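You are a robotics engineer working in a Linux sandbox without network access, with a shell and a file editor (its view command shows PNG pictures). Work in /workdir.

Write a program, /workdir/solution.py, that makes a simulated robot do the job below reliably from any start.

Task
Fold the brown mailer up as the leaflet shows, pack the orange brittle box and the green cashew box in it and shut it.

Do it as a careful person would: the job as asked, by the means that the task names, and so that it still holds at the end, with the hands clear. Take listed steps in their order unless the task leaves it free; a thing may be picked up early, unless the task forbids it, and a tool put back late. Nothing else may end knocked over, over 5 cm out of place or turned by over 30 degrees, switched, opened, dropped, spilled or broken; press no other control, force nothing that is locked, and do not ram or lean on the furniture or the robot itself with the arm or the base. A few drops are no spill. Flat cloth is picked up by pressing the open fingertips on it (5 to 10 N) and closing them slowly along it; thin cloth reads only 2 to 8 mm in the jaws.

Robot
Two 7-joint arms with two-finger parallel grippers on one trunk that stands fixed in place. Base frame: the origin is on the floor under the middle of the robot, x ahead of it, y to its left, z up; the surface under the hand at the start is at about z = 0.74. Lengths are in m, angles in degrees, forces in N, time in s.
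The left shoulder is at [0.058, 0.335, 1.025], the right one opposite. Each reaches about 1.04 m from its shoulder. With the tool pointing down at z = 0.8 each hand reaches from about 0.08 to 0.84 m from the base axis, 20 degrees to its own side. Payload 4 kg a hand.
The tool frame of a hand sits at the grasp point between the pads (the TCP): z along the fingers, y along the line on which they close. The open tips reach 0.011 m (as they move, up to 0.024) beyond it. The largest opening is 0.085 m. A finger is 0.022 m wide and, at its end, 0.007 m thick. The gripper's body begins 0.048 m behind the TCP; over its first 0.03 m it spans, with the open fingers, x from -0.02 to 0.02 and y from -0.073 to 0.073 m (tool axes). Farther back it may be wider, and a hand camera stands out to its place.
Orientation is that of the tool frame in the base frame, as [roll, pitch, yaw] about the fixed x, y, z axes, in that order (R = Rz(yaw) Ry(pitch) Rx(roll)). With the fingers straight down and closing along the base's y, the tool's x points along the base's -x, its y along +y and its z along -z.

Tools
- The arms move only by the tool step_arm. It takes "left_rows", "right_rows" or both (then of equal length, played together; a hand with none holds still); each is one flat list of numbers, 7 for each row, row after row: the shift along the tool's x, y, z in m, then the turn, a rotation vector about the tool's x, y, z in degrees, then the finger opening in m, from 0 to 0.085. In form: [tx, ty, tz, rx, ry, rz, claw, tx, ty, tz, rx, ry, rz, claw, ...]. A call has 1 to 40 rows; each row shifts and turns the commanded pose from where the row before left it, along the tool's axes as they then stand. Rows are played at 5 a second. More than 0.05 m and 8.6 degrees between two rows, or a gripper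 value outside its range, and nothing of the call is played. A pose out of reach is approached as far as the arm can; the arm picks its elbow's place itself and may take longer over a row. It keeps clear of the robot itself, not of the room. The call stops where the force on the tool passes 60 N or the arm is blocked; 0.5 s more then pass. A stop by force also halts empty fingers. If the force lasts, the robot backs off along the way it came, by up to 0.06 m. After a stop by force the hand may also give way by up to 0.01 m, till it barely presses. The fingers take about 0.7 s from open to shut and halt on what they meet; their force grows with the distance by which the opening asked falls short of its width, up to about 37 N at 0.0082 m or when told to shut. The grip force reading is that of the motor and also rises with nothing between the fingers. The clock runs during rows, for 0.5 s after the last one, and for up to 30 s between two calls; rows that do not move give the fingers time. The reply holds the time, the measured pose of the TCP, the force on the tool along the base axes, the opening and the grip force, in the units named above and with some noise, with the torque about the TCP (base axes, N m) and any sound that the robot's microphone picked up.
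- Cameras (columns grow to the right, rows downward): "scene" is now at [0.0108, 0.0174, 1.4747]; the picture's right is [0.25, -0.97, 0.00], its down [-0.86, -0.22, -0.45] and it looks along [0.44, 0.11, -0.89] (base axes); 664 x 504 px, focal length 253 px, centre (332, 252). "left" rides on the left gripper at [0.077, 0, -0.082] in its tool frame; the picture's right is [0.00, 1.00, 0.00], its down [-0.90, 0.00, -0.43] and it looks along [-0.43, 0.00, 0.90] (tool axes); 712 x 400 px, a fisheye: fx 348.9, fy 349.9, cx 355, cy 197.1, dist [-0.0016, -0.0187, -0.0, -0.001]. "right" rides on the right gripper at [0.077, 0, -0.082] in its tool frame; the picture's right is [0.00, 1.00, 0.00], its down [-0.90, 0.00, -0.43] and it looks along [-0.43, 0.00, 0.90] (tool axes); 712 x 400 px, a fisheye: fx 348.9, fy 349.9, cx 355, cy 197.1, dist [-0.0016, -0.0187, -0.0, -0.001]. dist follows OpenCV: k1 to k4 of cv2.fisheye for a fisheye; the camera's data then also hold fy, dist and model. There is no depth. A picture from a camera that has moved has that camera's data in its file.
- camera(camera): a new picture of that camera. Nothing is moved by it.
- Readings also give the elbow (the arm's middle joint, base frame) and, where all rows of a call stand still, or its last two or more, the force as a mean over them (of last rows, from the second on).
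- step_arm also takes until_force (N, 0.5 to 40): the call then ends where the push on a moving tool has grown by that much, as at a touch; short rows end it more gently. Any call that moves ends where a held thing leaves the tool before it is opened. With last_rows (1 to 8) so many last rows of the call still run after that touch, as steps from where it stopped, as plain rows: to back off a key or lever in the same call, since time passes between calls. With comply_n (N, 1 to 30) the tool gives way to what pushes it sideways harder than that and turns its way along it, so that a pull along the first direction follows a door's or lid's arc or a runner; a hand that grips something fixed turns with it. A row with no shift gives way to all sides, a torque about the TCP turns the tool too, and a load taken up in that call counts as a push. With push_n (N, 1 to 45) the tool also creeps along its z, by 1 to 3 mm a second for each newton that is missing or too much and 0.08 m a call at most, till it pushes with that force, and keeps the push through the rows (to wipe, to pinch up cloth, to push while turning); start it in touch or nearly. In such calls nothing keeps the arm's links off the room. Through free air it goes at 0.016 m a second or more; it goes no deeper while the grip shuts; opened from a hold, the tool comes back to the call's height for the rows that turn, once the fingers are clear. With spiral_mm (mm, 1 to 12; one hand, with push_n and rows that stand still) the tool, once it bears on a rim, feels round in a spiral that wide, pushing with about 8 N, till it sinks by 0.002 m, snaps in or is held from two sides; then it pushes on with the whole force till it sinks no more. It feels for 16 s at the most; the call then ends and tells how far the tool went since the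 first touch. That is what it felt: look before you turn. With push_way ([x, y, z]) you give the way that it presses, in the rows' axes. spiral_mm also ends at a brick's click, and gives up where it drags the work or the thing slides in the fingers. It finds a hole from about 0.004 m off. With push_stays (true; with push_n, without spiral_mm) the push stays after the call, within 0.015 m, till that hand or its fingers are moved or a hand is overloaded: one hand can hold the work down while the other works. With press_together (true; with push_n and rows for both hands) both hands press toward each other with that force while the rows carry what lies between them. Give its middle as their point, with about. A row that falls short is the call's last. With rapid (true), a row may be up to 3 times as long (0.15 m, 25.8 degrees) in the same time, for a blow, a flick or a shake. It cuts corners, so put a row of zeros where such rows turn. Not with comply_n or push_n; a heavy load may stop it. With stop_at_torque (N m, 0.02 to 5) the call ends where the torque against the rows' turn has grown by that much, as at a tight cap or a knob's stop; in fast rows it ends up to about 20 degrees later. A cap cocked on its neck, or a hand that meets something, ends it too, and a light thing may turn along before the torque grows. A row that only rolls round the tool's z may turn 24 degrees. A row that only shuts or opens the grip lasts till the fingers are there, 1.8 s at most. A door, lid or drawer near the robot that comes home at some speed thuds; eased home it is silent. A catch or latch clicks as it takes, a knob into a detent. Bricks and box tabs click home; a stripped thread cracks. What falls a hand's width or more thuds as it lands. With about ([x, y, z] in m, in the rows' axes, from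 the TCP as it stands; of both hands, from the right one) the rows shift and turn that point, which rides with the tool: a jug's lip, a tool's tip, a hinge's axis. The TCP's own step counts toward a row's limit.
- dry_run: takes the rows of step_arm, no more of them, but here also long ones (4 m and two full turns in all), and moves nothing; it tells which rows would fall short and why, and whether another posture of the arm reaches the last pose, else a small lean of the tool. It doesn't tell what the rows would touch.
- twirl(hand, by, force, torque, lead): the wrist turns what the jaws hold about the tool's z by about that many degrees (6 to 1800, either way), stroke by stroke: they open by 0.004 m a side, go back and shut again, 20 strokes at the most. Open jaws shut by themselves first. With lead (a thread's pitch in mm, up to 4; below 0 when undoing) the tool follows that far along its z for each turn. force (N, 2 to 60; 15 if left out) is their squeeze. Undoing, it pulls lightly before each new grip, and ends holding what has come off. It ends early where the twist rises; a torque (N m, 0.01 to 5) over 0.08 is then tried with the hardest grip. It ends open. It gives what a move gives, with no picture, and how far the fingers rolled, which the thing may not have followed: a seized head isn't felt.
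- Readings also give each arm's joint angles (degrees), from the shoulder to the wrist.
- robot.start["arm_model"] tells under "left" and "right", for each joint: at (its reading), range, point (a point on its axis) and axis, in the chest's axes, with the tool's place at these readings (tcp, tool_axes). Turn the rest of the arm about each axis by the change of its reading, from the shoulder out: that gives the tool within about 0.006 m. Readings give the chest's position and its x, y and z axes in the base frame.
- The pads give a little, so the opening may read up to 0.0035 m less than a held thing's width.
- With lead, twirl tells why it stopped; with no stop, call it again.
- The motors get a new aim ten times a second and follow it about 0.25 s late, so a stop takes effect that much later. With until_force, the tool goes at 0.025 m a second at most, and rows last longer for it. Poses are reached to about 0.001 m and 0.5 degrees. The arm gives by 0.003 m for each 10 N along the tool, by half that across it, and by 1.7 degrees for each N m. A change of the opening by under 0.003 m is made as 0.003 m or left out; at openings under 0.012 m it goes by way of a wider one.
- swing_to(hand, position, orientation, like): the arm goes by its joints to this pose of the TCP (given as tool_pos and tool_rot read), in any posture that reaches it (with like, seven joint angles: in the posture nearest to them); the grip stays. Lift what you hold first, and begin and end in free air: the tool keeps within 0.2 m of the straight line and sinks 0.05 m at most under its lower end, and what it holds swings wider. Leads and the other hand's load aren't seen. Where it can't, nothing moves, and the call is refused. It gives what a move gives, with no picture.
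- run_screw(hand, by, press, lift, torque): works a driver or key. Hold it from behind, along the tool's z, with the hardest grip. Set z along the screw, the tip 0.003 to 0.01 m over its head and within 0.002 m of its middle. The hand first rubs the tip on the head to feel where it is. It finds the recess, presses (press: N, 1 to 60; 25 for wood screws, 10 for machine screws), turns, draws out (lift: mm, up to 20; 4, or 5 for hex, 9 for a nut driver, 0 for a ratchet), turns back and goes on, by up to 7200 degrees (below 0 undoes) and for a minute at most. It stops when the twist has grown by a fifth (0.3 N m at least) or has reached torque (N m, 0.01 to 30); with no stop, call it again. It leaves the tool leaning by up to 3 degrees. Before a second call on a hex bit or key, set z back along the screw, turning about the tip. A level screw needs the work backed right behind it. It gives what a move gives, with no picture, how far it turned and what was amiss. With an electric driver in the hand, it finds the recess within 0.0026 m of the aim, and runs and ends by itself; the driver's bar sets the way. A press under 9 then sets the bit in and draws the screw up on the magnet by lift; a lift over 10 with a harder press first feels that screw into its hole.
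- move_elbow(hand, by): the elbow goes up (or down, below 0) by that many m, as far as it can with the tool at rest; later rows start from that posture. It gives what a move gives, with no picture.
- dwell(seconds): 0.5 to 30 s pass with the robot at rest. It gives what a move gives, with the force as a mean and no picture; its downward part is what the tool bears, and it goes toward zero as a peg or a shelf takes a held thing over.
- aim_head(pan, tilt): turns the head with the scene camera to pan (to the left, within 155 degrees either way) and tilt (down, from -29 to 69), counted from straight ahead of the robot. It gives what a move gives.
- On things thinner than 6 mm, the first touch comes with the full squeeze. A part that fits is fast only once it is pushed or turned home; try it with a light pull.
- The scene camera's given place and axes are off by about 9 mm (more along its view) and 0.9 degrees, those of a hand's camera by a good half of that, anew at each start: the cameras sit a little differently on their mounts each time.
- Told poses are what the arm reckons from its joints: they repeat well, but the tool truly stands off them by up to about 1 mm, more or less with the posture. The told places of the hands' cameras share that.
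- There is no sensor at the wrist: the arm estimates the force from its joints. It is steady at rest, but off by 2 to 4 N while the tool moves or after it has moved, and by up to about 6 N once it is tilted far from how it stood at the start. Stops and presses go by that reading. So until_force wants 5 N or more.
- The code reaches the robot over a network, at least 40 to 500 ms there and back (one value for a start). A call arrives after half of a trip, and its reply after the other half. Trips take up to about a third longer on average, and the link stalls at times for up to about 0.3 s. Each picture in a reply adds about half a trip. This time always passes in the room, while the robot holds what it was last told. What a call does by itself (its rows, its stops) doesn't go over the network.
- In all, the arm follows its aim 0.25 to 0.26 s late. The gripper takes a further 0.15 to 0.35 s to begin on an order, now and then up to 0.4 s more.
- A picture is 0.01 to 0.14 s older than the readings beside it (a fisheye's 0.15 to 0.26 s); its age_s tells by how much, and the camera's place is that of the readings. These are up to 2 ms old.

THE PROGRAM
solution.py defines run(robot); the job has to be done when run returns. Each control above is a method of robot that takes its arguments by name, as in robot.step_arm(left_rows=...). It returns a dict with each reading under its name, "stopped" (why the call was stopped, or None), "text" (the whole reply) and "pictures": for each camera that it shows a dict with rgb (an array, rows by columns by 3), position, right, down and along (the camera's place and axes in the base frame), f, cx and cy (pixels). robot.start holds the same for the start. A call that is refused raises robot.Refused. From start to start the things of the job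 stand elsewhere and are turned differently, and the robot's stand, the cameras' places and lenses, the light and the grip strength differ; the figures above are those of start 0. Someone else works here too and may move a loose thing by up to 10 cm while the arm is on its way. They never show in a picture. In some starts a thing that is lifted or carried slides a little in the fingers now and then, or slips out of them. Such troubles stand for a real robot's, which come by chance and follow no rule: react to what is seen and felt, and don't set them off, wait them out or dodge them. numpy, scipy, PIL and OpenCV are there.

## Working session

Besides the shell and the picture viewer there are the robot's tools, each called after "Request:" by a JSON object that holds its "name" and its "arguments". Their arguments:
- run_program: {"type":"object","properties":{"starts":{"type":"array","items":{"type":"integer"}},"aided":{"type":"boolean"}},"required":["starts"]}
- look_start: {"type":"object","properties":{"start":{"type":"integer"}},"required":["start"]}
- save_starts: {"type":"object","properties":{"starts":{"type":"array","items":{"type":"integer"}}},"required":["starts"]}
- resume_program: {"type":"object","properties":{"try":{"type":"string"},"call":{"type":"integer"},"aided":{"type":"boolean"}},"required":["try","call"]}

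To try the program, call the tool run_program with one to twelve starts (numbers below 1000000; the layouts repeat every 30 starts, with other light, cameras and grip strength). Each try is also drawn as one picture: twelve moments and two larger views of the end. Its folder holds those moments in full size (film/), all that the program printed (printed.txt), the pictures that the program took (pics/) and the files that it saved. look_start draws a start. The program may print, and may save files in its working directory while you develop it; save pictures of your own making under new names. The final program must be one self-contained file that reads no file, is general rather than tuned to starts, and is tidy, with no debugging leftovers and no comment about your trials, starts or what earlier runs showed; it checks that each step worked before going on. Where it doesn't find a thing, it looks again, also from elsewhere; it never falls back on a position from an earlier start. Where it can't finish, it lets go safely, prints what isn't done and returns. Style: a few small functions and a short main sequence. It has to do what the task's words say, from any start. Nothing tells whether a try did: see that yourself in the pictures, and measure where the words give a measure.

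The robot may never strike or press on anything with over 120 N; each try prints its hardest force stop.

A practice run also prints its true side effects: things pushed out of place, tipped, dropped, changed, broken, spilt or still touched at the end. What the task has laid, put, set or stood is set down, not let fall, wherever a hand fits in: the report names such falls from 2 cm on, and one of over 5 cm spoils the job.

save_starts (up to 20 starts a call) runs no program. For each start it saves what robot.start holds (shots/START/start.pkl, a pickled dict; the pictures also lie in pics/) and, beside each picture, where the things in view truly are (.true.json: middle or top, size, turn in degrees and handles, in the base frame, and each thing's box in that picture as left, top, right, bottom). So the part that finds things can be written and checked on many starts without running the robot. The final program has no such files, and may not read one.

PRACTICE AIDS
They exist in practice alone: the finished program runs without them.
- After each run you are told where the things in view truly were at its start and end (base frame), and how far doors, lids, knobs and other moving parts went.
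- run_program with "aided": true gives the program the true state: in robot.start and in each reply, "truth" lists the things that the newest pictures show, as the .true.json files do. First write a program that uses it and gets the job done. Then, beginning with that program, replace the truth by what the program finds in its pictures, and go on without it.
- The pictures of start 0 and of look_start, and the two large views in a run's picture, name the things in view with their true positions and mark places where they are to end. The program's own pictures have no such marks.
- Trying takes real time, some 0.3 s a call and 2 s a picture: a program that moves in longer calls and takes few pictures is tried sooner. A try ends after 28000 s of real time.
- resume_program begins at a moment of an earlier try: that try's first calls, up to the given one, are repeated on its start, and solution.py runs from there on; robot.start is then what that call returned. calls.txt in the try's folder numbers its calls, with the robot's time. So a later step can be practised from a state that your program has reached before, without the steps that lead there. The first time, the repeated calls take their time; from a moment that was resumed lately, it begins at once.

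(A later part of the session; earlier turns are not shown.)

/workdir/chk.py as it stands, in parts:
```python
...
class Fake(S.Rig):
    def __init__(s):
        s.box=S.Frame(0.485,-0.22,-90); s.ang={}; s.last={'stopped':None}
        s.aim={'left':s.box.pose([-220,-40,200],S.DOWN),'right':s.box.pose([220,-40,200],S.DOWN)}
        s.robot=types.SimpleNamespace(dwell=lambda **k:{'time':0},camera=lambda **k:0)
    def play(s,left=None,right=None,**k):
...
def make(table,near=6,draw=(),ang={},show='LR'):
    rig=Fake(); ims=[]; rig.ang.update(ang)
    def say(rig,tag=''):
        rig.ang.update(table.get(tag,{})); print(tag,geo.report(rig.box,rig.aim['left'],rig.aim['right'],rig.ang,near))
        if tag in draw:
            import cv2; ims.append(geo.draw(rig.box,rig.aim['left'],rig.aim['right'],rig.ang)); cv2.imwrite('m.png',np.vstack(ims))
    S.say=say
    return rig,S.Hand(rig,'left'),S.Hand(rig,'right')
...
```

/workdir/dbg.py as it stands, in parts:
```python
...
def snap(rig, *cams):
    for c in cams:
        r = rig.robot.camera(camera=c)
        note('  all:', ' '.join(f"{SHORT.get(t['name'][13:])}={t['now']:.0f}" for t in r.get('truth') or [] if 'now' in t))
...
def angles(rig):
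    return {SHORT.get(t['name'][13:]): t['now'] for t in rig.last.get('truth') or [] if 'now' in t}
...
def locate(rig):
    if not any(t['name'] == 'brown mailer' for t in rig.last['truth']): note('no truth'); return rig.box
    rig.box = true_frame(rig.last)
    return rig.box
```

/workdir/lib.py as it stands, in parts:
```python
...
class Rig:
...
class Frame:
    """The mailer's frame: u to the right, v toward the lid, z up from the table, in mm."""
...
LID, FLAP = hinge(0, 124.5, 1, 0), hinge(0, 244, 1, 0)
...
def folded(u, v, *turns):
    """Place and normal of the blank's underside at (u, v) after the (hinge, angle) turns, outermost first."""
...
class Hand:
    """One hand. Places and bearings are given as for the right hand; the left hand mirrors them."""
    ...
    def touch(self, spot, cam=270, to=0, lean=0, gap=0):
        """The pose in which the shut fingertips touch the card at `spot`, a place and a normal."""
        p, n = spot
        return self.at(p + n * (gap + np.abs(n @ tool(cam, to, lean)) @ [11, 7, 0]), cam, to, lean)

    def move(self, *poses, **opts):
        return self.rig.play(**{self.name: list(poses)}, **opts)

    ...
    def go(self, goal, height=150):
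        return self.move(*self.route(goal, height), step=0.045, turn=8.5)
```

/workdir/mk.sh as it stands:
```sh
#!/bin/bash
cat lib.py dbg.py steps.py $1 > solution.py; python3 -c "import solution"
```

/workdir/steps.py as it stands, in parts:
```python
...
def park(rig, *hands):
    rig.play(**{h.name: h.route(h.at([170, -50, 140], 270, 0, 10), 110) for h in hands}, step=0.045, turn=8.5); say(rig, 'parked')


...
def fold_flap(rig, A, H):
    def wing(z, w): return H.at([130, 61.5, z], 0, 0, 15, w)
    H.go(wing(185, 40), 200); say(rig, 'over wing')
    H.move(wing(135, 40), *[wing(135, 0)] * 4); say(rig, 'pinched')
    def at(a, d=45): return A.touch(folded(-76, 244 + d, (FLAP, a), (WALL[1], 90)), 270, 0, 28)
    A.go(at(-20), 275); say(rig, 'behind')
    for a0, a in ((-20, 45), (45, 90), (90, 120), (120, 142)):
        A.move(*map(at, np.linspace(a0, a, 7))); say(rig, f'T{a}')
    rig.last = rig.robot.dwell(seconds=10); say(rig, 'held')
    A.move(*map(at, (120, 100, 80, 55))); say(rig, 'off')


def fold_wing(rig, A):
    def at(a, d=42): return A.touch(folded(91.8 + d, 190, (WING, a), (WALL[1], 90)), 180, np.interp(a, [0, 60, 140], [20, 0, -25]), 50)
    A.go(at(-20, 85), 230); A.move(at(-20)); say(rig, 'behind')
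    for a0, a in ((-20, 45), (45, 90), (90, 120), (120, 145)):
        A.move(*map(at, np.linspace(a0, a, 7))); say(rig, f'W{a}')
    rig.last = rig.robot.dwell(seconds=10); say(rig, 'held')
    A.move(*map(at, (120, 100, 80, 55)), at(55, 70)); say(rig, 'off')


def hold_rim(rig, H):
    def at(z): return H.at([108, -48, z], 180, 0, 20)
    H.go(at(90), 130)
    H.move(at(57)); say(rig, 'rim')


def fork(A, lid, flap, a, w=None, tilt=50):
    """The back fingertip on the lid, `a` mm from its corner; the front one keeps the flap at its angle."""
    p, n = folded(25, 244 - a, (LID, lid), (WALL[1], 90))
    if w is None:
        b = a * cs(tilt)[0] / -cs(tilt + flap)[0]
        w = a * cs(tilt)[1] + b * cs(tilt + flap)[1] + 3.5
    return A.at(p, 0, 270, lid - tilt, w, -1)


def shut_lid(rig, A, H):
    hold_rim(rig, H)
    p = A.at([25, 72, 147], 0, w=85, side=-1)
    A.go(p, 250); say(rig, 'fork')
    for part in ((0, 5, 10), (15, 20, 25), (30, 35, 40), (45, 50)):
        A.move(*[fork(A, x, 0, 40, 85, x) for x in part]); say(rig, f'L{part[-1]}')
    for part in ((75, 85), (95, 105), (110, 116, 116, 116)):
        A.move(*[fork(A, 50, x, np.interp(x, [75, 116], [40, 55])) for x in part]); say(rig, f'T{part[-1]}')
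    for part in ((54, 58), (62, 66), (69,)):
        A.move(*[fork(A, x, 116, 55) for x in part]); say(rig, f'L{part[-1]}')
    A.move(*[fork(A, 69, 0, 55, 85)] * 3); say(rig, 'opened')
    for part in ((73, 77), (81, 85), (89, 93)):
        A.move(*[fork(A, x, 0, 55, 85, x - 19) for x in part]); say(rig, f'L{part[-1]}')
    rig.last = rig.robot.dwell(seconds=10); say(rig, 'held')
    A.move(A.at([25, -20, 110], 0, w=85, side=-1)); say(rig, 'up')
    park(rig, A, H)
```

```bash
cd /workdir && ./lg 1 240 | sed -E 's/ q[-0-9,]+ e[-0-9.,]+//'
```

```text
[parked] L-169,-50,140 f-0,2,1 R100,-0,45 w10 f0,1,7 | M0,0,1 y0 B=90 F=90 lfe=90 li=86 lo=90 lt=93 rfe=90 ri=87 ro=90 rt=93
[free] L-133,-1,139 f-0,2,0 R101,-1,82 w35 f-1,1,-0 | M1,2,1 y0
[parked] L-132,-1,140 f-1,1,1 R171,-51,137 f0,1,-2 | M1,2,1 y0 lbe=90
[over] L-377,77,49 w70 f-1,2,0 R169,-52,137 f-0,0,-2 | M0,0,1 y0
[grip] L-377,76,2 w43 f0,2,2 R169,-52,137 f-0,0,-2 | M0,0,1 y0
[carried] L-21,4,89 w43 f0,0,0 R169,-52,137 f-0,-0,-2 | M0,0,1 y0
[down] L-22,4,6 w43 f-1,1,3 R169,-52,137 f-0,0,-2 | M0,0,1 y0
[open] L-22,4,34 w52 f-2,0,1 R169,-52,137 f-0,0,-2 | M0,0,1 y0
[nudged] L-10,3,33 f-1,0,1 R169,-52,137 f0,-0,-2 | M-2,-0,1 y0
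   item [-49.   1.  12.] -88.99999999999999
[over] L-508,-33,49 w75 f-1,1,2 R169,-52,137 f-1,1,-2 | M-2,-0,1 y0
[grip] L-507,-33,2 w48 f-1,1,2 R169,-52,137 f-0,1,-2 | M-2,-0,1 y0
[carried] L26,3,89 w48 f-2,1,1 R169,-52,137 f-1,0,-1 | M-2,-0,1 y0
[down] L27,4,5 w48 f-0,1,2 R169,-52,137 f-1,0,-1 | M-2,-0,1 y0
[open] L26,4,33 w58 f1,2,0 R169,-52,137 f-1,0,-1 | M-2,-0,1 y0
   item [27.  0. 13.] -89.99999999999999
[parked] L-170,-51,139 f-1,1,1 R169,-52,137 f-1,0,-1 | M-2,-0,1 y0
  all: lt=93 rt=92 lw=0 rw=1 lfe=90 rfe=90 lo=90 ro=90 li=86 ri=88 lbe=90 LID=-0
[over wing] L-130,61,185 w40 f-0,2,1 R171,-52,137 f-0,-0,-1 | M0,0,1 y0
[pinched] L-130,60,134 w3 f-0,3,2 R171,-52,137 f-0,-0,-1 | M1,-1,2 y0
[behind] L-130,61,134 w3 f-0,1,1 R-75,88,217 f-1,1,-1 | M1,-1,2 y0
[T45] L-127,57,134 w3 f0,-3,2 R-75,40,221 f-2,7,0 | M-6,-15,2 y-8 LID=2 T=32 lw=6
[T90] L-128,59,134 w3 f1,-1,1 R-76,17,187 f-1,4,3 | M-6,-14,2 y-7 T=89
[T120] L-130,61,134 w3 f1,0,2 R-75,17,167 f-1,1,3 | M-4,-6,2 y-4 T=122 lw=3
[T142] L-130,61,134 w3 f-2,3,2 R-75,23,153 f-0,-2,3 | M-2,-4,2 y-2 T=143
[held] L-130,61,134 w3 f-1,4,2 R-74,23,151 f0,-2,1 | M2,2,2 y2 LID=0 lw=-1
[off] L-130,61,134 w3 f-0,1,1 R-76,29,213 f0,1,-2 | M3,2,1 y2 T=86
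[behind] L-130,61,134 w3 f-0,1,2 R128,86,126 f-2,1,-1 | M3,2,2 y2
[W45] L-130,61,134 w3 f-0,2,0 R129,39,126 f-2,0,-3 | M-9,-14,2 y-8 lw=8 rw=3
[W90] L-134,63,134 w3 f-7,3,2 R104,18,126 f7,-1,-2 | M-23,-20,1 y-15 lw=15 rw=11
[W120] L-144,69,134 w3 f-16,5,2 R89,19,128 f18,-4,4 | M-33,-15,2 y-15 lw=17 rw=26
[W145] L-153,73,134 w3 f-27,8,3 R79,28,130 f31,-9,9 | M-41,-10,5 y-14 tilt3 LID=4 rw=34
[held] L-153,73,134 w3 f-28,7,3 R79,29,130 f29,-8,11 !!left off 25 q[52.1, 42.9, 35.1, 79.4, -40.0, 61.8, -99.5] | M-41,-10,5 y-14 tilt3
[off] L-130,61,133 w3 f1,1,1 R140,10,126 f-1,2,-1 | M-10,-17,3 y-10 tilt1 LID=0 lw=10 rw=19
[rim] L-131,55,190 w40 f2,2,1 R108,-49,55 f-0,0,2 | M-36,-45,1 y-25 B=91 LID=2 lw=7 rt=92
[behind] L-127,86,130 f0,2,3 R107,-49,55 f-0,1,3 | M-36,-45,1 y-25
[W45] L-130,39,130 f-3,4,2 R108,-49,55 f1,1,3 | M-33,-61,1 y-17 lw=12
[W90] L-104,21,130 f-8,4,5 R110,-50,54 f5,-1,3 | M-21,-65,1 y-15 LID=3 T=87 lw=50 rw=30
[W120] L-89,26,130 f-16,8,7 R113,-51,53 f12,-4,-2 | M-7,-60,1 y-15 T=93 lw=64 rw=47
[W145] L-78,41,131 f-21,10,8 R116,-53,53 f17,-5,1 ELB0.39 | M-5,-52,2 y-20 lw=102
[held] L-77,41,131 f-20,10,7 R116,-53,53 f17,-6,1 ELB0.39 | M-5,-52,1 y-20 lw=106
[off] L-141,10,130 f1,2,2 R108,-49,54 f-0,2,0 | M-16,-66,1 y-13 LID=1 lw=62 rw=42
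[parked] L-169,-51,139 f-0,1,1 R171,-51,136 f-1,1,-1 | M-31,-69,1 y-15 T=86 rw=25
  all: lw=62 rw=25 lt=93 lo=90 lfe=90 li=86 lbe=90 T=86 rt=91 LID=0 ro=90 ri=88
[rim] L-106,-48,64 f-1,-1,18 R191,68,136 f-1,1,-1 | M0,0,1 y-0
[fork] L-105,-47,64 f-1,-0,19 R27,28,143 w85 f-1,0,-1 | M0,0,1 y-0
[L10] L-105,-47,64 f-1,-0,19 R26,6,140 w85 f-1,3,-1 | M0,0,2 y-0 LID=8
[L25] L-106,-47,64 f-1,1,19 R27,-14,134 w85 f-0,5,1 | M3,-7,1 y-4 LID=17
[L40] L-106,-46,64 f-2,1,18 R26,-30,125 w85 f1,5,5 | M8,-20,1 y-11 LID=22 lw=64
[L50] L-106,-46,64 f-2,1,18 R27,-38,120 w86 f6,8,12 | M10,-29,1 y-15 lt=95
[T85] L-106,-46,64 f-3,1,19 R29,-24,120 w74 f9,12,14 | M9,-30,1 y-16 LID=15 T=106
[T105] L-107,-47,64 f-3,1,18 R27,-19,109 w60 f2,4,7 | M10,-31,1 y-16 LID=21 T=134 lw=62
   (again)
[T116] L-107,-46,64 f-2,0,17 R26,-14,108 w55 f3,-2,5 | M10,-31,2 y-16 T=140
[L58] L-107,-47,64 f-2,-1,18 R24,-14,105 w55 f4,9,26 | M10,-31,2 y-16 LID=24 T=143 li=84 lw=60
[L66] L-107,-46,65 f-1,2,5 R26,-16,108 w55 f1,2,5 STOP row 2 (right hand): the force on the tool passed its limit at 68 N (the readings are from after the stop); the commanded pose is now the measured one
```

```bash
cd /workdir && python3 - <<'E'
s=open('steps.py').read()
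s=s.replace("""    A.move(*map(at, (120, 100, 80, 55))); say(rig, 'off')

""","""    A.move(*map(at, (120, 100, 80, 55)), A.at([100, 0, 215], 270, 0, 28)); say(rig, 'off')
    H.move(*[wing(136, 40)] * 3, wing(190, 40), H.at([130, -50, 190], 0, 0, 15, 40))

""")
s=s.replace("""def fold_wing(rig, A):
    def at(a, d=42): return A.touch(folded(91.8 + d, 190,""","""def fold_wing(rig, A, H):
    def wall(z, w): return H.at([-5, -61.5, z], 0, 0, 10, w)
    H.go(wall(85, 30), 120)
    H.move(wall(35, 30), *[wall(35, 0)] * 4, wall(29, 0)); say(rig, 'wall')
    def at(a, d=45): return A.touch(folded(91.8 + d, 185,""")
s=s.replace("""at(55, 70)); say(rig, 'off')
""","""at(55, 70)); say(rig, 'off')
    H.move(wall(35, 0), *[wall(36, 30)] * 3, wall(85, 30))
    park(rig, A, H)
""")
s=s.replace("H.at([108, -48, z], 180, 0, 20)","H.at([109, 0, z], 0, 0, 24)").replace("H.move(at(57)); say(rig, 'rim')","H.move(at(52)); say(rig, 'rim')")
s=s.replace("A.at([25, 72, 147]","A.at([-40, 72, 147]").replace("A.at([25, -20, 110]","A.at([-40, -20, 110]").replace("folded(25, 244 - a","folded(-40, 244 - a")
s=s.replace("A.go(at(-20, 85), 230); A.move(at(-20))","A.go(at(20, 95), 130); A.move(at(-20, 85), at(-20))")
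open('steps.py','w').write(s)
E
cat > e7.py <<'E'

def run(robot):
    global QLOG
    rig = Rig(robot); L, R = Hand(rig, 'left'), Hand(rig, 'right')
    locate(rig)
    fold_flap(rig, R, L); locate(rig)
    fold_wing(rig, R, L); locate(rig)
    if angles(rig)['rw'] < 65: return
    QLOG = 'left'
    fold_wing(rig, L, R); snap(rig, 'scene'); locate(rig)
    if angles(rig)['lw'] < 65: return
    QLOG = None
    shut_lid(rig, R, L); snap(rig, 'scene')
E
./mk.sh e7.py
cat > c.py <<'E'
from chk import *
S.locate=lambda r:0
t={'T45':dict(T=45),'T90':dict(T=90),'T120':dict(T=120),'T142':dict(T=142),'off':dict(T=86)}
base=dict(B=90,F=90,lbe=90,lfe=90,rbe=90,rfe=90,ro=90,ri=90,rt=90,lo=90,li=90,lt=90)
rig,L,R=make(t,ang=base,near=8); rig.box=S.Frame(0.45,-0.2,-90)
rig.aim['left']=L.at([170,-50,140],270,0,10); rig.aim['right']=R.at([170,-50,140],270,0,10)
S.fold_flap(rig,R,L)
t.clear(); t.update({'W45':dict(rw=45),'W90':dict(rw=90),'W120':dict(rw=120),'W145':dict(rw=145),'off':dict(rw=85)})
S.fold_wing(rig,R,L)
t.clear(); t.update({'W45':dict(lw=45),'W90':dict(lw=90),'W120':dict(lw=120),'W145':dict(lw=145),'off':dict(lw=85)})
S.fold_wing(rig,L,R)
t.clear(); t.update({f'L{x}':dict(LID=min(x,90),lw=87,rw=87) for x in range(100)}); t.update({f'T{x}':dict(T=x) for x in range(130)}); t['opened']=dict(T=103); t['L85']['T']=92; t['L93']['T']=90
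S.shut_lid(rig,R,L)
E
python3 c.py | sed -E 's/ (lfe|lbe|lo|lt|li|F)\/(pad|fol). [-0-9.]+//g' | tail -n +9; grep -n camera runs/049_start2/calls.txt
```

```text
off  L: lw/padP -1.3 lw/folP 5.6 R: | hands 197 (L body, R folP)
   PATH left T/link@1:-1
wall  L: F/link 1.3 R: | hands 79 (L body, R padP)
behind  L: F/link 1.3 R: | hands 146 (L link, R padN)
W45  L: F/link 1.3 R: rw/padN -0.0 rw/folN 0.7 | hands 109 (L body, R padN)
W90  L: F/link 1.3 R: rw/padN -0.0 rw/folN 3.6 | hands 71 (L body, R padN)
W120  L: F/link 1.3 R: rw/padP 0.0 rw/folP 3.1 | hands 55 (L body, R folN)
W145  L: F/link 1.3 R: T/link 5.3 rw/padP -0.0 rw/folP 0.8 | hands 44 (L body, R folN)
held  L: F/link 1.3 R: T/link 5.3 rw/padP -0.0 rw/folP 0.8 | hands 44 (L body, R folN)
off  L: F/link 1.3 R: | hands 101 (L body, R padN)
   PATH left T/link@1:-1
parked  L: R: | hands 245 (L link, R link)
   PATH right T/link@3:-1
wall  L: R: F/link 1.3 | hands 105 (L link, R body)
behind  L: R: F/link 1.3 | hands 146 (L padP, R link)
W45  L: lw/padP -0.0 lw/folP 0.7 R: F/link 1.3 | hands 109 (L padP, R body)
W90  L: lw/padP 0.0 lw/folP 3.6 R: F/link 1.3 | hands 71 (L padP, R body)
W120  L: lw/padN -0.0 lw/folN 3.1 R: F/link 1.3 | hands 55 (L folP, R body)
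W145  L: T/link 5.3 lw/padN -0.0 lw/folN 0.8 R: F/link 1.3 | hands 44 (L folP, R body)
held  L: T/link 5.3 lw/padN -0.0 lw/folN 0.8 R: F/link 1.3 | hands 44 (L folP, R body)
off  L: R: F/link 1.3 | hands 101 (L padP, R body)
   PATH right T/link@1:-1
parked  L: R: | hands 245 (L link, R link)
   PATH left T/link@3:3 lw/padP@3:3
rim  L: lw/body -0.2 R: | hands 232 (L body, R link)
fork  L: lw/body -0.2 R: | hands 35 (L body, R body)
L10  L: lw/body 2.4 R: LID/padN 0.0 LID/link 7.2 T/link 7.4 | hands 32 (L body, R body)
L25  L: LID/body 5.0 lw/body 3.5 R: LID/padN -0.0 LID/folN 7.6 | hands 27 (L body, R body)
L40  L: LID/body 6.2 lw/padP 5.6 lw/folP 7.6 R: LID/padN -0.0 LID/folN 7.3 | hands 20 (L body, R body)
L50  L: lw/padN 3.2 lw/folN 6.3 R: LID/padN -0.0 LID/folN 6.8 | hands 16 (L body, R body)
T85  L: lw/padN 3.2 lw/folN 6.3 R: LID/padN -0.0 LID/folN 6.8 T/padP 1.2 | hands 18 (L body, R body)
T105  L: lw/padN 3.2 lw/folN 6.3 R: LID/padN 0.1 LID/folN 6.9 T/padP 1.6 | hands 17 (L body, R body)
T116  L: lw/padN 3.2 lw/folN 6.3 R: LID/padN -0.2 LID/folN 6.6 T/padP 1.2 | hands 16 (L body, R body)
L58  L: lw/padN 3.5 lw/folN 6.7 R: LID/padN -0.2 LID/folN 6.6 T/padP 1.2 | hands 12 (L body, R body)
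L66  L: lw/padN 4.0 lw/folN 7.1 R: LID/padN -0.2 LID/folN 6.6 T/padP 1.2 | hands 12 (L body, R body)
L69  L: lw/padN 4.1 lw/folN 7.3 R: LID/padN -0.2 LID/folN 6.6 T/padP 1.2 | hands 16 (L body, R body)
opened  L: lw/padN 4.1 lw/folN 7.3 R: LID/padN 0.0 LID/folN 6.8 | hands 27 (L body, R body)
L77  L: lw/padN 4.6 lw/folN 7.7 R: LID/padN 0.0 LID/folN 6.3 | hands 31 (L body, R body)
L85  L: lw/padN 5.1 R: LID/padN 0.0 LID/folN 5.6 | hands 34 (L link, R body)
L93  L: lw/padN 5.4 R: LID/padN -1.2 LID/folN 1.7 | hands 31 (L link, R body)
held  L: lw/padN 5.4 R: LID/padN -1.2 LID/folN 1.7 | hands 31 (L link, R body)
up  L: lw/padN 5.4 R: | hands 26 (L body, R body)
   PATH left lo/padP@0:2 lt/padP@0:1 HAND/cam@3:-7
parked  L: R: | hands 245 (L link, R link)
150:150 380.2 s camera
159:159 404.4 s camera
168:168 428.5 s camera
198:198 523.4 s camera
```

```bash
cd /workdir && python3 - <<'E'
s=open('steps.py').read()
s=s.replace("""    def wall(z, w): return H.at([-5, -61.5, z], 0, 0, 10, w)
    H.go(wall(85, 30), 120)
    H.move(wall(35, 30),""","""    def wall(z, w, v=-61.5): return H.at([-5, v, z], 0, 0, 10, w)
    H.go(wall(75, 30, -85), 110)
    H.move(wall(72, 30), wall(35, 30),""")
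s=s.replace("*[wall(36, 30)] * 3, wall(85, 30))","*[wall(36, 30)] * 3, wall(72, 30), wall(75, 30, -85))")
s=s.replace("H.at([109, 0, z], 0, 0, 24)","H.at([u, 0, z], 0, 0, 30)").replace("def at(z): return H.at([u, 0","def at(z, u=108): return H.at([u, 0").replace("    H.go(at(90), 130)\n    H.move(at(52))","    H.go(at(80, 140), 110)\n    H.move(at(75), at(51))")
s=s.replace("""w=85, side=-1)); say(rig, 'up')
    park(rig, A, H)""","""w=85, side=-1)); say(rig, 'up')
    park(rig, A)
    park(rig, H)""")
open('steps.py','w').write(s)
E
./mk.sh e7.py; python3 c.py | sed -E 's/ (lfe|lbe|lo|lt|li|F)\/(pad|fol). [-0-9.]+//g' | grep -E 'PATH|WRIST|rim|L25|L66'
```

```text
   PATH left T/cam@1:3
   PATH right T/cam@1:3
rim  L: R: | hands 242 (L body, R link)
L25  L: R: LID/padN -0.0 LID/folN 7.6 | hands 39 (L body, R body)
L66  L: lw/padN 3.5 lw/folN 6.8 R: LID/padN -0.2 LID/folN 6.6 T/padP 1.2 | hands 20 (L body, R body)
   PATH left lo/padP@0:-1 lt/padP@0:-1 li/padP@0:2
```

Request:
{"name": "resume_program", "arguments": {"try": "runs/049_start2", "call": 168, "aided": true}}

```text
start 2: the program ran to its end; ended at 613 s after 58 calls; force stops 0; side effects: order box lid is still touched; order box flap is still touched; picture: runs/050_start2/film.png
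truly, at the start (base frame, m): brown mailer middle [0.482, -0.13, 0.741], turned -85.0 degrees; orange brittle box middle [0.53, 0.176, 0.749], turned -7.0 degrees; brown mailer inside top [0.486, -0.13, 0.743], turned -85.0 degrees; green cashew box middle [0.421, 0.306, 0.75], turned -1.0 degrees; brown mailer right outer wall middle [0.494, -0.264, 0.741], turned to 0.0 degrees (shut 90.0, open 0.0); brown mailer right wall top middle [0.497, -0.299, 0.741], turned to 0.0 degrees (shut 90.0, open 0.0); brown mailer right front ear middle [0.402, -0.265, 0.741], turned to -0.0 degrees (shut 90.0, open 0.0); brown mailer right back ear middle [0.585, -0.248, 0.741], turned to 0.0 degrees (shut 90.0, open 0.0); brown mailer right inner wall middle [0.5, -0.333, 0.741], turned to 0.0 degrees (shut 90.0, open 0.0); brown mailer front wall middle [0.389, -0.139, 0.741], turned to 0.0 degrees (shut 90.0, open 0.0); brown mailer back wall middle [0.574, -0.121, 0.741], turned to -0.0 degrees (shut 90.0, open 0.0); leaflet middle [0.728, 0.278, 0.873], turned -92.0 degrees; brown mailer right lid wing middle [0.677, -0.228, 0.741], turned to 0.0 degrees (shut 90.0, open 0.0); brown mailer left inner wall middle [0.463, 0.073, 0.741], turned to 0.0 degrees (shut 90.0, open 0.0); brown mailer lid middle [0.665, -0.113, 0.741], turned to -0.0 degrees (shut 90.0, open 0.0); brown mailer left wall top middle [0.466, 0.039, 0.741], turned to 0.0 degrees (shut 90.0, open 0.0)
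truly, at the end (base frame, m): brown mailer middle [0.367, -0.377, 0.741], turned -180.0 degrees; orange brittle box middle [0.415, -0.377, 0.752], turned 92.0 degrees; brown mailer inside top [0.367, -0.381, 0.743], turned -180.0 degrees; green cashew box middle [0.334, -0.37, 0.753], turned 87.0 degrees; brown mailer tuck flap middle [0.367, -0.367, 0.875], turned to 139.4 degrees (shut 90.0, open 0.0); brown mailer lid middle [0.367, -0.404, 0.854], turned to 33.7 degrees (shut 90.0, open 0.0); brown mailer left lid wing middle [0.46, -0.383, 0.841], turned to 86.0 degrees (shut 90.0, open 0.0); brown mailer left wall top middle [0.467, -0.377, 0.804], turned to 92.6 degrees (shut 90.0, open 0.0); brown mailer right lid wing middle [0.273, -0.385, 0.841], turned to 86.1 degrees (shut 90.0, open 0.0); brown mailer left inner wall middle [0.463, -0.377, 0.773], turned to 86.8 degrees (shut 90.0, open 0.0); brown mailer left outer wall middle [0.47, -0.377, 0.773], turned to 89.6 degrees (shut 90.0, open 0.0); brown mailer back wall middle [0.367, -0.438, 0.773], turned to 90.9 degrees (shut 90.0, open 0.0); brown mailer front wall middle [0.366, -0.315, 0.773], turned to 89.5 degrees (shut 90.0, open 0.0); brown mailer left front ear middle [0.467, -0.342, 0.772], turned to 89.5 degrees (shut 90.0, open 0.0); brown mailer right wall top middle [0.267, -0.378, 0.804], turned to 90.8 degrees (shut 90.0, open 0.0); brown mailer right inner wall middle [0.27, -0.378, 0.773], turned to 88.6 degrees (shut 90.0, open 0.0)
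truly, parts that move: brown mailer right outer wall turns from 90 (shut) to 0 (open) degrees: 0 at the start, 0 to 90.3 on the way, 89.6 at the end; brown mailer right wall top turns from 90 (shut) to 0 (open) degrees: 0 at the start, 0 to 93.1 on the way, 90.8 at the end; brown mailer right front ear turns from 90 (shut) to 0 (open) degrees: -0 at the start, -0 to 89.8 on the way, 89.5 at the end; brown mailer right back ear turns from 90 (shut) to 0 (open) degrees: 0 at the start, 0 to 0 on the way, 0 at the end; brown mailer right inner wall turns from 90 (shut) to 0 (open) degrees: 0 at the start, 0 to 88.6 on the way, 88.6 at the end; brown mailer front wall turns from 90 (shut) to 0 (open) degrees: 0 at the start, 0 to 91.2 on the way, 89.5 at the end; brown mailer back wall turns from 90 (shut) to 0 (open) degrees: -0 at the start, -0 to 91.2 on the way, 90.9 at the end; brown mailer right lid wing turns from 90 (shut) to 0 (open) degrees: 0 at the start, 0 to 143.5 on the way, 86.1 at the end
```

```bash
cd /workdir && ./lg 1 240
```

```text
[over wing] L-129,62,185 w40 f0,1,2 R171,-52,137 f-1,0,-0 | M0,0,1 y0 lbe=90 li=86 lo=90 lt=93 rfe=90 ri=88 ro=90 rt=92
[pinched] L-130,62,134 w3 f-1,1,3 R171,-52,137 f-1,1,-0 | M1,-1,2 y0
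[behind] L-130,61,134 w3 f0,2,2 R-76,89,221 f-2,1,-1 | M1,-1,2 y0 B=90 F=90 lfe=90
[T45] L-128,58,134 w3 f0,-4,2 R-76,41,225 f-2,7,-1 | M-4,-13,2 y-6 T=30 lw=5
[T90] L-128,60,134 w3 f2,-2,1 R-76,18,191 f-2,3,3 | M-4,-11,1 y-5 T=84
[T120] L-129,61,134 w3 f2,-0,1 R-76,18,173 f-0,1,5 | M-5,-10,2 y-5 T=116
[T142] L-130,62,133 w3 f-1,3,1 R-76,24,158 f-1,-2,4 | M-2,-4,2 y-2 T=139 lw=2
[held] L-130,62,133 w3 f-2,4,4 R-75,24,156 f-0,-2,1 | M1,1,1 y1 T=140 lw=-1
[off] L-130,61,134 w3 f0,2,1 R100,-1,215 f-2,2,-2 | M2,0,2 y1 T=84
[wall] L5,-62,33 w3 f-3,1,9 R98,-3,215 f-1,1,-1 | M1,-1,1 y-0
[behind] L5,-62,33 w3 f-2,1,10 R130,88,125 f-1,1,-1 | M1,-1,1 y-0
[W45] L6,-62,33 w3 f-3,-0,10 R132,37,125 f0,3,-2 | M1,-2,3 y-0 tilt1 LID=8 rw=21
[W90] L5,-62,33 w3 f-2,1,8 R101,16,124 f2,2,-2 | M1,-2,3 y-0 tilt1 LID=6 rw=90
[W120] L5,-62,33 w3 f-2,1,10 R78,16,125 f1,-0,-2 | M-0,-2,1 y-0 LID=2 rw=122
[W145] L5,-62,33 w3 f-3,0,10 R60,28,125 f1,-1,-2 | M-0,-1,1 y-0 LID=-1 rw=144
[held] L6,-62,33 w3 f-2,1,7 R60,28,125 f1,-1,-2 | M-0,-1,1 y-0 rw=142
[off] L6,-62,33 w3 f-0,-0,9 R141,11,125 f-1,1,-2 | M1,-1,1 y-0 rw=84
[parked] L-170,-50,139 f1,2,1 R170,-50,140 f-0,1,-1 | M-0,-1,1 y-0
[wall] L-170,-50,139 f-1,2,2 R-5,-61,34 w3 f0,-2,15 q19,33,-35,97,16,48,121 e0.28,0.26,1.38 | M1,1,1 y-0
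[behind] L-130,88,124 f1,3,2 R-5,-61,34 w3 f-1,-2,12 q-0,58,-33,74,-27,56,87 e0.42,0.34,1.25 | M1,2,2 y-0
[W45] L-132,38,124 f-0,6,2 R-5,-61,34 w3 f-1,-3,12 ELB0.39 q-9,52,-44,101,-35,27,101 e0.38,0.39,1.29 | M1,2,3 y-0 tilt2 lw=28
[W90] L-102,17,124 f-3,3,1 R-5,-61,34 w3 f0,-2,15 ELB0.39 q-10,54,-56,113,-38,-2,107 e0.39,0.39,1.28 | M1,2,3 y-0 tilt1 lw=88
[W120] L-78,17,124 f-2,2,2 R-5,-60,34 w3 f-1,-2,13 q-5,55,-61,117,-39,-18,108 e0.40,0.37,1.27 | M1,2,1 y-0 LID=1 lw=118
[W145] L-61,28,124 f-2,1,1 R-5,-60,34 w3 f-1,-1,10 q1,54,-59,116,-40,-24,107 e0.40,0.33,1.27 | M1,2,1 y-0 LID=-2 lw=137
[held] L-61,27,124 f-2,1,2 R-5,-60,33 w3 f0,-1,12 q1,54,-59,116,-39,-25,107 e0.40,0.33,1.27 | M1,2,1 y-0
[off] L-141,11,125 f1,4,3 R-5,-60,33 w3 f0,-2,13 ELB0.42 q-14,52,-50,110,-35,17,104 e0.38,0.42,1.29 | M1,2,1 y-0 lw=81
[parked] L-170,-50,139 f0,1,0 R170,-49,140 f-1,-0,-0 q19,33,-35,97,17,48,120 e0.28,0.26,1.38 | M1,-0,1 y-0
  all: rw=84 lw=81 rt=92 lt=93 rfe=90 lfe=90 ro=90 lo=90 ri=88 li=86 lbe=90 T=84
[rim] L-106,1,63 f-4,-2,21 R169,-50,140 f-0,1,-0 | M2,1,1 y-1
[fork] L-106,2,62 f-4,-1,21 R-40,29,147 w85 f-1,1,-1 | M2,2,1 y-1
[L10] L-106,2,62 f-4,-1,20 R-40,7,142 w85 f-1,3,-1 | M2,2,1 y-1 LID=8
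[L25] L-106,2,62 f-4,-1,20 R-40,-12,138 w85 f-2,4,-0 | M2,2,1 y-1 LID=22
[L40] L-106,-0,61 f-3,-0,18 R-37,-25,132 w86 f6,10,9 | M4,-21,2 y-11 lt=95
[L50] L-107,0,59 f-2,-0,16 R-40,-39,121 w87 f1,2,6 | M4,-27,1 y-14 LID=35 lw=87 rw=86
[T85] L-107,0,59 f-3,0,16 R-39,-23,121 w66 f3,6,11 | M4,-27,1 y-14 LID=31 T=114 lw=85
[T105] L-107,1,59 f-3,0,16 R-40,-20,111 w58 f1,0,4 | M4,-27,1 y-14 LID=37 T=127 lw=87
[T116] L-107,1,59 f-3,1,16 R-40,-15,109 w55 f-0,0,4 | M4,-27,1 y-14 T=134
[L58] L-107,1,59 f-3,1,16 R-41,-19,97 w55 f-2,2,2 | M4,-27,1 y-14 LID=45 T=136 rw=88
[L66] L-107,1,59 f-2,1,15 R-41,-21,86 w55 f-2,3,0 | M4,-27,1 y-14 LID=53
[L69] L-107,1,59 f-2,1,15 R-41,-23,82 w55 f-3,1,2 | M4,-27,1 y-14 LID=57
[opened] L-108,-0,51 f1,3,2 R-40,-38,76 w85 f-0,2,2 | M4,-32,1 y-12 F=88 T=109
[L77] L-108,-0,51 f1,3,2 R-40,-40,75 w88 f1,1,18 | M4,-32,1 y-12 T=111
[L85] L-108,-0,51 f1,3,2 R-40,-41,74 w87 f5,0,38 | M4,-32,1 y-12 LID=59 T=115
[L93] L-108,-1,51 f1,3,2 R-40,-41,74 w87 f7,-3,57 | M4,-32,1 y-12 F=90
[held] L-108,-1,51 f1,3,2 R-40,-46,67 w84 f4,-9,45 | M4,-31,1 y-13 LID=74 T=124
   (again)
[up] L-108,-0,51 f0,2,2 R-40,-63,110 w85 f-0,1,-0 | M4,-38,1 y-10 LID=50 T=84 lt=93
[parked] L-108,-0,51 f-1,3,1 R172,-51,144 w18 f0,-3,7 | M174,-88,2 y-91 LID=34 T=139 rw=86
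[parked] L-170,-50,139 f-0,2,2 R172,-51,144 w18 f1,-2,8 | M174,-87,1 y-91
  all: T=139 LID=34 lw=86 lt=93 rw=86 li=87 lo=90 B=91 F=90 lbe=90 lfe=90 rt=91
```

```bash
cd /workdir
python3 - <<'E'
s=open('steps.py').read()
s=s.replace("np.interp(a, [0, 60, 140], [20, 0, -25]), 50)","np.interp(a, [0, 60, 140], [20, 0, -25]), np.interp(a, [90, 150], [50, 56]))")
s=s.replace("(90, 120), (120, 145)):\n        A.move(*map(at, np.linspace(a0, a, 7))); say(rig, f'W{a}')","(90, 145), (145, 160)):\n        A.move(*map(at, np.linspace(a0, a, 7))); say(rig, f'W{a}')")
s=s.replace("    H.go(wall(75, 30, -85), 110)\n","    H.go(wall(75, 30, -85), 110)\n    if A.s < 0: rig.last = rig.robot.move_elbow(hand='left', by=0.2); say(rig, 'elbow')\n")
open('steps.py','w').write(s)
s=open('e7.py').read()
s=s.replace("    fold_flap(rig, R, L); locate(rig)\n","").replace("< 65","< 85")
open('e7.py','w').write(s)
s=open('c.py').read()
s=s.replace("'W145':dict(rw=145)","'W145':dict(rw=145),'W160':dict(rw=160)").replace("'W145':dict(lw=145)","'W145':dict(lw=145),'W160':dict(lw=160)")
open('c.py','w').write(s)
s=open('chk.py').read()
s=s.replace("camera=lambda **k:0","camera=lambda **k:0,move_elbow=lambda **k:{}")
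open('chk.py','w').write(s)
E
./mk.sh e7.py; python3 c.py | grep W160; sed -n 169,182p runs/050_start2/calls.txt
```

```text
W160  L: F/padP -1.3 F/link 1.3 R: LID/link 5.8 T/link 5.0 rw/padP -0.0 rw/folP -0.6 | hands 44 (L body, R link)
W160  L: LID/link 5.8 T/link 5.0 lw/padN -0.0 lw/folN -0.6 R: F/padP -1.3 F/link 1.3 | hands 44 (L link, R body)
169 436.1 s step_arm
170 437.9 s step_arm
171 440.9 s step_arm
172 442.9 s step_arm
173 444.9 s step_arm
174 446.9 s step_arm
175 448.9 s step_arm
176 459.4 s dwell
177 462.2 s step_arm
178 465.2 s step_arm
179 467.1 s step_arm
180 470.3 s step_arm
181 473.7 s step_arm
182 475.3 s step_arm
```

Request:
{"name": "resume_program", "arguments": {"try": "runs/050_start2", "call": 178, "aided": true}}

```text
start 2: the program ran to its end; ended at 615 s after 48 calls; force stops 0; side effects: none; picture: runs/051_start2/film.png
truly, at the start (base frame, m): brown mailer middle [0.482, -0.13, 0.741], turned -85.0 degrees; orange brittle box middle [0.53, 0.176, 0.749], turned -7.0 degrees; brown mailer inside top [0.486, -0.13, 0.743], turned -85.0 degrees; green cashew box middle [0.421, 0.306, 0.75], turned -1.0 degrees; brown mailer right outer wall middle [0.494, -0.264, 0.741], turned to 0.0 degrees (shut 90.0, open 0.0); brown mailer right wall top middle [0.497, -0.299, 0.741], turned to 0.0 degrees (shut 90.0, open 0.0); brown mailer right front ear middle [0.402, -0.265, 0.741], turned to -0.0 degrees (shut 90.0, open 0.0); brown mailer right back ear middle [0.585, -0.248, 0.741], turned to 0.0 degrees (shut 90.0, open 0.0); brown mailer right inner wall middle [0.5, -0.333, 0.741], turned to 0.0 degrees (shut 90.0, open 0.0); brown mailer front wall middle [0.389, -0.139, 0.741], turned to 0.0 degrees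 (shut 90.0, open 0.0); brown mailer back wall middle [0.574, -0.121, 0.741], turned to -0.0 degrees (shut 90.0, open 0.0); leaflet middle [0.728, 0.278, 0.873], turned -92.0 degrees; brown mailer right lid wing middle [0.677, -0.228, 0.741], turned to 0.0 degrees (shut 90.0, open 0.0); brown mailer left inner wall middle [0.463, 0.073, 0.741], turned to 0.0 degrees (shut 90.0, open 0.0); brown mailer lid middle [0.665, -0.113, 0.741], turned to -0.0 degrees (shut 90.0, open 0.0); brown mailer left wall top middle [0.466, 0.039, 0.741], turned to 0.0 degrees (shut 90.0, open 0.0)
truly, at the end (base frame, m): brown mailer middle [0.44, -0.207, 0.741], turned -94.0 degrees; orange brittle box middle [0.444, -0.16, 0.752], turned 177.0 degrees; brown mailer inside top [0.444, -0.207, 0.743], turned -94.0 degrees; green cashew box middle [0.44, -0.235, 0.753], turned 177.0 degrees; brown mailer right wall top middle [0.433, -0.307, 0.804], turned to 91.2 degrees (shut 90.0, open 0.0); brown mailer left wall top middle [0.447, -0.107, 0.804], turned to 92.4 degrees (shut 90.0, open 0.0); brown mailer right lid wing middle [0.433, -0.298, 0.78], turned to 91.0 degrees (shut 90.0, open 0.0); brown mailer right outer wall middle [0.432, -0.31, 0.773], turned to 89.6 degrees (shut 90.0, open 0.0); brown mailer right inner wall middle [0.433, -0.303, 0.773], turned to 88.2 degrees (shut 90.0, open 0.0); brown mailer left lid wing middle [0.446, -0.115, 0.78], turned to 89.2 degrees (shut 90.0, open 0.0); brown mailer left outer wall middle [0.447, -0.104, 0.773], turned to 89.6 degrees (shut 90.0, open 0.0); brown mailer left inner wall middle [0.446, -0.111, 0.773], turned to 86.9 degrees (shut 90.0, open 0.0); brown mailer lid middle [0.44, -0.207, 0.804], turned to 89.4 degrees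 (shut 90.0, open 0.0); brown mailer tuck flap middle [0.381, -0.203, 0.775], turned to 90.3 degrees (shut 90.0, open 0.0); brown mailer front wall middle [0.378, -0.203, 0.773], turned to 89.2 degrees (shut 90.0, open 0.0); brown mailer back wall middle [0.5, -0.211, 0.773], turned to 91.2 degrees (shut 90.0, open 0.0)
truly, parts that move: brown mailer right outer wall turns from 90 (shut) to 0 (open) degrees: 0 at the start, 0 to 89.6 on the way, 89.6 at the end; brown mailer right wall top turns from 90 (shut) to 0 (open) degrees: 0 at the start, 0 to 91.9 on the way, 91.2 at the end; brown mailer right front ear turns from 90 (shut) to 0 (open) degrees: -0 at the start, -0 to -0 on the way, -0 at the end; brown mailer right back ear turns from 90 (shut) to 0 (open) degrees: 0 at the start, 0 to 0 on the way, 0 at the end; brown mailer right inner wall turns from 90 (shut) to 0 (open) degrees: 0 at the start, 0 to 88.2 on the way, 88.2 at the end; brown mailer front wall turns from 90 (shut) to 0 (open) degrees: 0 at the start, 0 to 91.2 on the way, 89.2 at the end; brown mailer back wall turns from 90 (shut) to 0 (open) degrees: -0 at the start, -0 to 91.2 on the way, 91.2 at the end; brown mailer right lid wing turns from 90 (shut) to 0 (open) degrees: 0 at the start, 0 to 153.5 on the way, 91 at the end
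```

```bash
cd /workdir && ./lg 1 240
```

```text
[wall] L6,-61,36 w3 f-3,0,10 R98,-3,215 f-1,1,-1 | M0,0,1 y-0 B=90 F=90 T=84 li=86 lo=90 lt=93 ri=88 ro=90 rt=92
[behind] L7,-61,36 w3 f-3,1,8 R130,88,125 f-1,1,-1 | M0,0,1 y-0
[W45] L7,-61,36 w3 f-4,-0,8 R132,39,125 f-1,3,-2 | M1,-0,3 y-0 tilt1 LID=8 rw=24
[W90] L7,-61,36 w3 f-3,0,11 R101,17,125 f1,1,-3 | M1,-0,3 y-0 tilt1 LID=6 rw=89
[W145] L7,-61,36 w3 f-3,1,8 R61,28,125 f0,-1,-3 | M0,0,1 y-0 LID=-1 rw=142
[W160] L7,-61,36 w3 f-2,1,10 R52,39,125 f-0,-1,-4 | M0,0,1 y-0 rw=154
[held] L7,-60,35 w3 f-2,1,8 R52,39,125 f-0,-1,-4 | M1,-0,1 y-0
[off] L7,-61,35 w3 f-1,1,7 R141,11,125 f-0,0,-1 | M1,-0,1 y-0 rw=91
[parked] L-169,-50,140 f1,2,3 R171,-49,139 f0,1,-1 | M0,0,1 y-0
[elbow] L-169,-49,140 f-1,1,1 R-4,-85,75 w30 f-0,1,0 <left hand out of reach, approached as far as the arm can: row 1> q38,29,-5,98,-7,47,141 e0.22,0.21,1.39 | M0,0,1 y-0
[wall] L-169,-49,140 f-1,1,1 R-5,-61,34 w3 f-2,-2,12 q38,29,-5,98,-7,47,141 e0.22,0.21,1.39 | M-1,1,1 y1
[behind] L-129,89,126 f0,3,2 R-5,-61,34 w3 f-2,-1,10 q13,54,-5,75,-52,66,101 e0.39,0.26,1.28 | M-1,1,1 y1
[W45] L-132,39,125 f-1,5,2 R-5,-61,34 w3 f-2,-2,10 q10,43,-12,102,-67,44,125 e0.34,0.29,1.33 | M-1,1,3 y1 tilt2 LID=9 lw=25
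[W90] L-101,17,125 f-3,3,3 R-5,-61,34 w3 f-1,-1,13 q12,40,-20,114,-99,26,157 e0.32,0.28,1.35 | M-1,1,3 y1 tilt1 LID=6 lw=91
[W145] L-59,29,126 f-2,1,2 R-5,-61,34 w3 f-1,-1,12 q53,41,23,122,-135,48,175 e0.23,0.11,1.34 | M-1,1,1 y1 LID=-1 lw=142
[W160] L-51,39,126 f-0,1,3 R-5,-61,34 w3 f-0,-0,11 q60,44,34,120,-133,54,167 e0.21,0.07,1.32 | M-1,1,1 y1 LID=-3 lw=151
[held] L-51,39,126 f-1,1,4 R-5,-61,33 w3 f-2,-0,10 q60,44,34,120,-133,54,168 e0.21,0.07,1.32 | M-1,1,1 y1
[off] L-140,11,126 f1,3,2 R-5,-61,33 w3 f-2,-0,10 q41,42,33,112,-90,68,140 e0.28,0.15,1.33 | M-1,2,1 y1 LID=-1 lw=89
[parked] L-170,-50,140 f-1,2,2 R170,-49,140 f-1,1,-1 q67,32,38,99,-34,54,165 e0.15,0.13,1.38 | M0,1,1 y1
  all: lw=89 rw=91 lt=93 rt=92 lo=90 ro=90 li=86 ri=88 T=84 LID=-1 F=90 B=89
[rim] L-106,1,64 f-2,-2,22 R170,-52,140 f-1,1,-1 | M0,0,1 y-1
[fork] L-106,1,64 f-2,-2,22 R-40,29,147 w85 f-1,0,-1 | M0,1,1 y-1
[L10] L-106,1,63 f-2,-2,22 R-40,7,143 w85 f-1,3,-1 | M0,1,1 y-1 LID=7
[L25] L-106,1,63 f-2,-2,22 R-40,-12,138 w85 f-2,4,-0 | M0,1,1 y-1 LID=21
[L40] L-106,1,63 f-2,-1,21 R-40,-31,127 w85 f-1,4,1 | M0,1,1 y-1 LID=36
[L50] L-106,1,63 f-2,-1,21 R-40,-41,117 w85 f-1,2,2 | M0,1,1 y-1 LID=47
[T85] L-106,1,63 f-2,-1,21 R-40,-29,116 w66 f-1,1,2 | M0,1,1 y-1
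[T105] L-106,1,63 f-2,-1,21 R-40,-20,110 w58 f-1,0,2 | M0,1,1 y-1 T=102
[T116] L-106,1,63 f-2,-1,21 R-40,-14,108 w55 f-2,-2,3 | M0,1,1 y-1 T=114
[L58] L-106,1,63 f-2,-1,22 R-40,-19,96 w55 f-0,2,1 | M0,1,1 y-1 LID=54
[L66] L-106,1,63 f-2,-1,21 R-39,-22,85 w55 f-1,2,1 | M0,1,1 y-1 LID=62
[L69] L-106,1,63 f-1,-1,21 R-39,-23,81 w55 f-1,2,-1 | M0,1,1 y-1 LID=66
[opened] L-105,1,61 f-2,-0,16 R-40,-38,76 w86 f-0,1,-1 | M6,-14,1 y-6 F=88 LID=62 T=103
[L77] L-105,2,61 f-1,0,16 R-40,-39,68 w85 f-1,1,2 | M6,-14,1 y-6 LID=69
[L85] L-105,2,60 f-1,0,16 R-40,-42,60 w85 f-2,-0,3 | M6,-14,1 y-6 LID=79 T=99
[L93] L-105,2,60 f-2,0,15 R-40,-43,51 w86 f-4,-1,1 | M6,-14,1 y-6 LID=89 T=91
[held] L-106,2,59 f-1,1,14 R-40,-43,50 w85 f-4,-0,1 | M6,-13,1 y-6
[up] L-106,2,59 f-1,2,15 R-40,-62,110 w85 f-0,2,0 | M6,-13,1 y-6
[parked] L-106,2,59 f-2,2,14 R171,-50,140 f-1,1,-0 | M6,-13,1 y-6
[parked] L-169,-49,140 f1,2,0 R171,-50,140 f-1,1,-1 | M6,-13,1 y-6
  all: rt=91 lt=92 rw=91 ro=90 ri=88 lw=89 lo=90 li=87 LID=89 T=90 F=89 B=91
```

```bash
cd /workdir; cp steps.py steps_051.py; ls runs/051_start2/pics; python3 -c "
import cv2
a=cv2.imread('runs/051_start2/film.png'); print(a.shape); cv2.imwrite('m.png',a[int(a.shape[0]*0.58):])"
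```

```text
252_scene.json
252_scene.png
275_scene.json
275_scene.png
(1000, 1280, 3)
```

View /workdir/m.png

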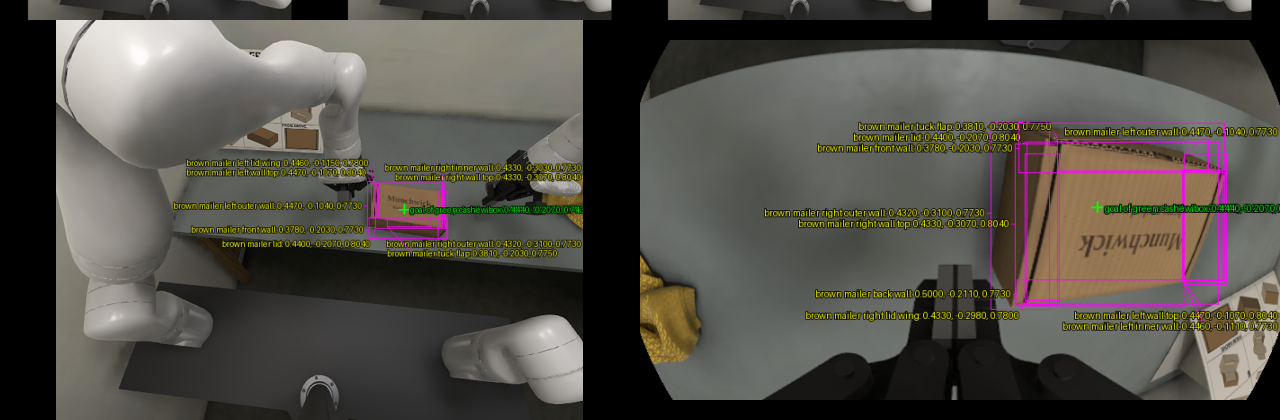

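```bash
cd /workdir && cat cam.py; cat shots/0/pics/000_right.json | head -c 900; python3 - <<'E'
import cv2,numpy as np
ims=[]
for i in range(30):
    im=cv2.imread(f'shots/{i}/pics/000_scene.png')[90:400,140:600]
    im=cv2.resize(im,(322,217),interpolation=cv2.INTER_AREA); cv2.putText(im,str(i),(3,15),0,0.55,(0,255,255),2); ims.append(im)
cv2.imwrite('m.png',np.vstack([np.hstack(ims[r*6:r*6+6]) for r in range(5)]))
E
```

```text
import json,cv2,numpy as np
def load(path):
    c=json.load(open(path.replace('.png','.json'))); c['rgb']=cv2.imread(path)[:,:,::-1].copy(); return c
def project(c,P):
    P=np.asarray(P,float); d=P-np.array(c['position'])
    x,y,z=d@np.array(c['right']),d@np.array(c['down']),d@np.array(c['along'])
    if c.get('model')=='fisheye':
        r=np.hypot(x,y)+1e-12; t=np.arctan2(r,z); k=c['dist']
        td=t*(1+k[0]*t**2+k[1]*t**4+k[2]*t**6+k[3]*t**8)
        return np.stack([c['cx']+c['f']*td*x/r,c['cy']+c['fy']*td*y/r],-1)
    return np.stack([c['cx']+c['f']*x/z,c['cy']+c['f']*y/z],-1)
def plane(c,o,u,v,ur,vr,res):
    U,V=np.meshgrid(np.arange(ur[0],ur[1],res),np.arange(vr[1],vr[0],-res))
    P=np.array(o)+U[...,None]*np.array(u)+V[...,None]*np.array(v)
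    m=project(c,P).astype(np.float32)
    return cv2.remap(c['rgb'],m[...,0],m[...,1],cv2.INTER_CUBIC)
{"position": [0.3594, -0.1433, 1.1498], "right": [0.0009, 1.0, 0.0015], "down": [0.9028, -0.0015, 0.4302], "along": [0.4302, 0.001, -0.9028], "f": 348.9, "cx": 355.0, "cy": 197.1, "fy": 349.9, "dist": [-0.0016, -0.0187, -0.0, -0.001], "model": "fisheye", "age_s": 0.251}
```

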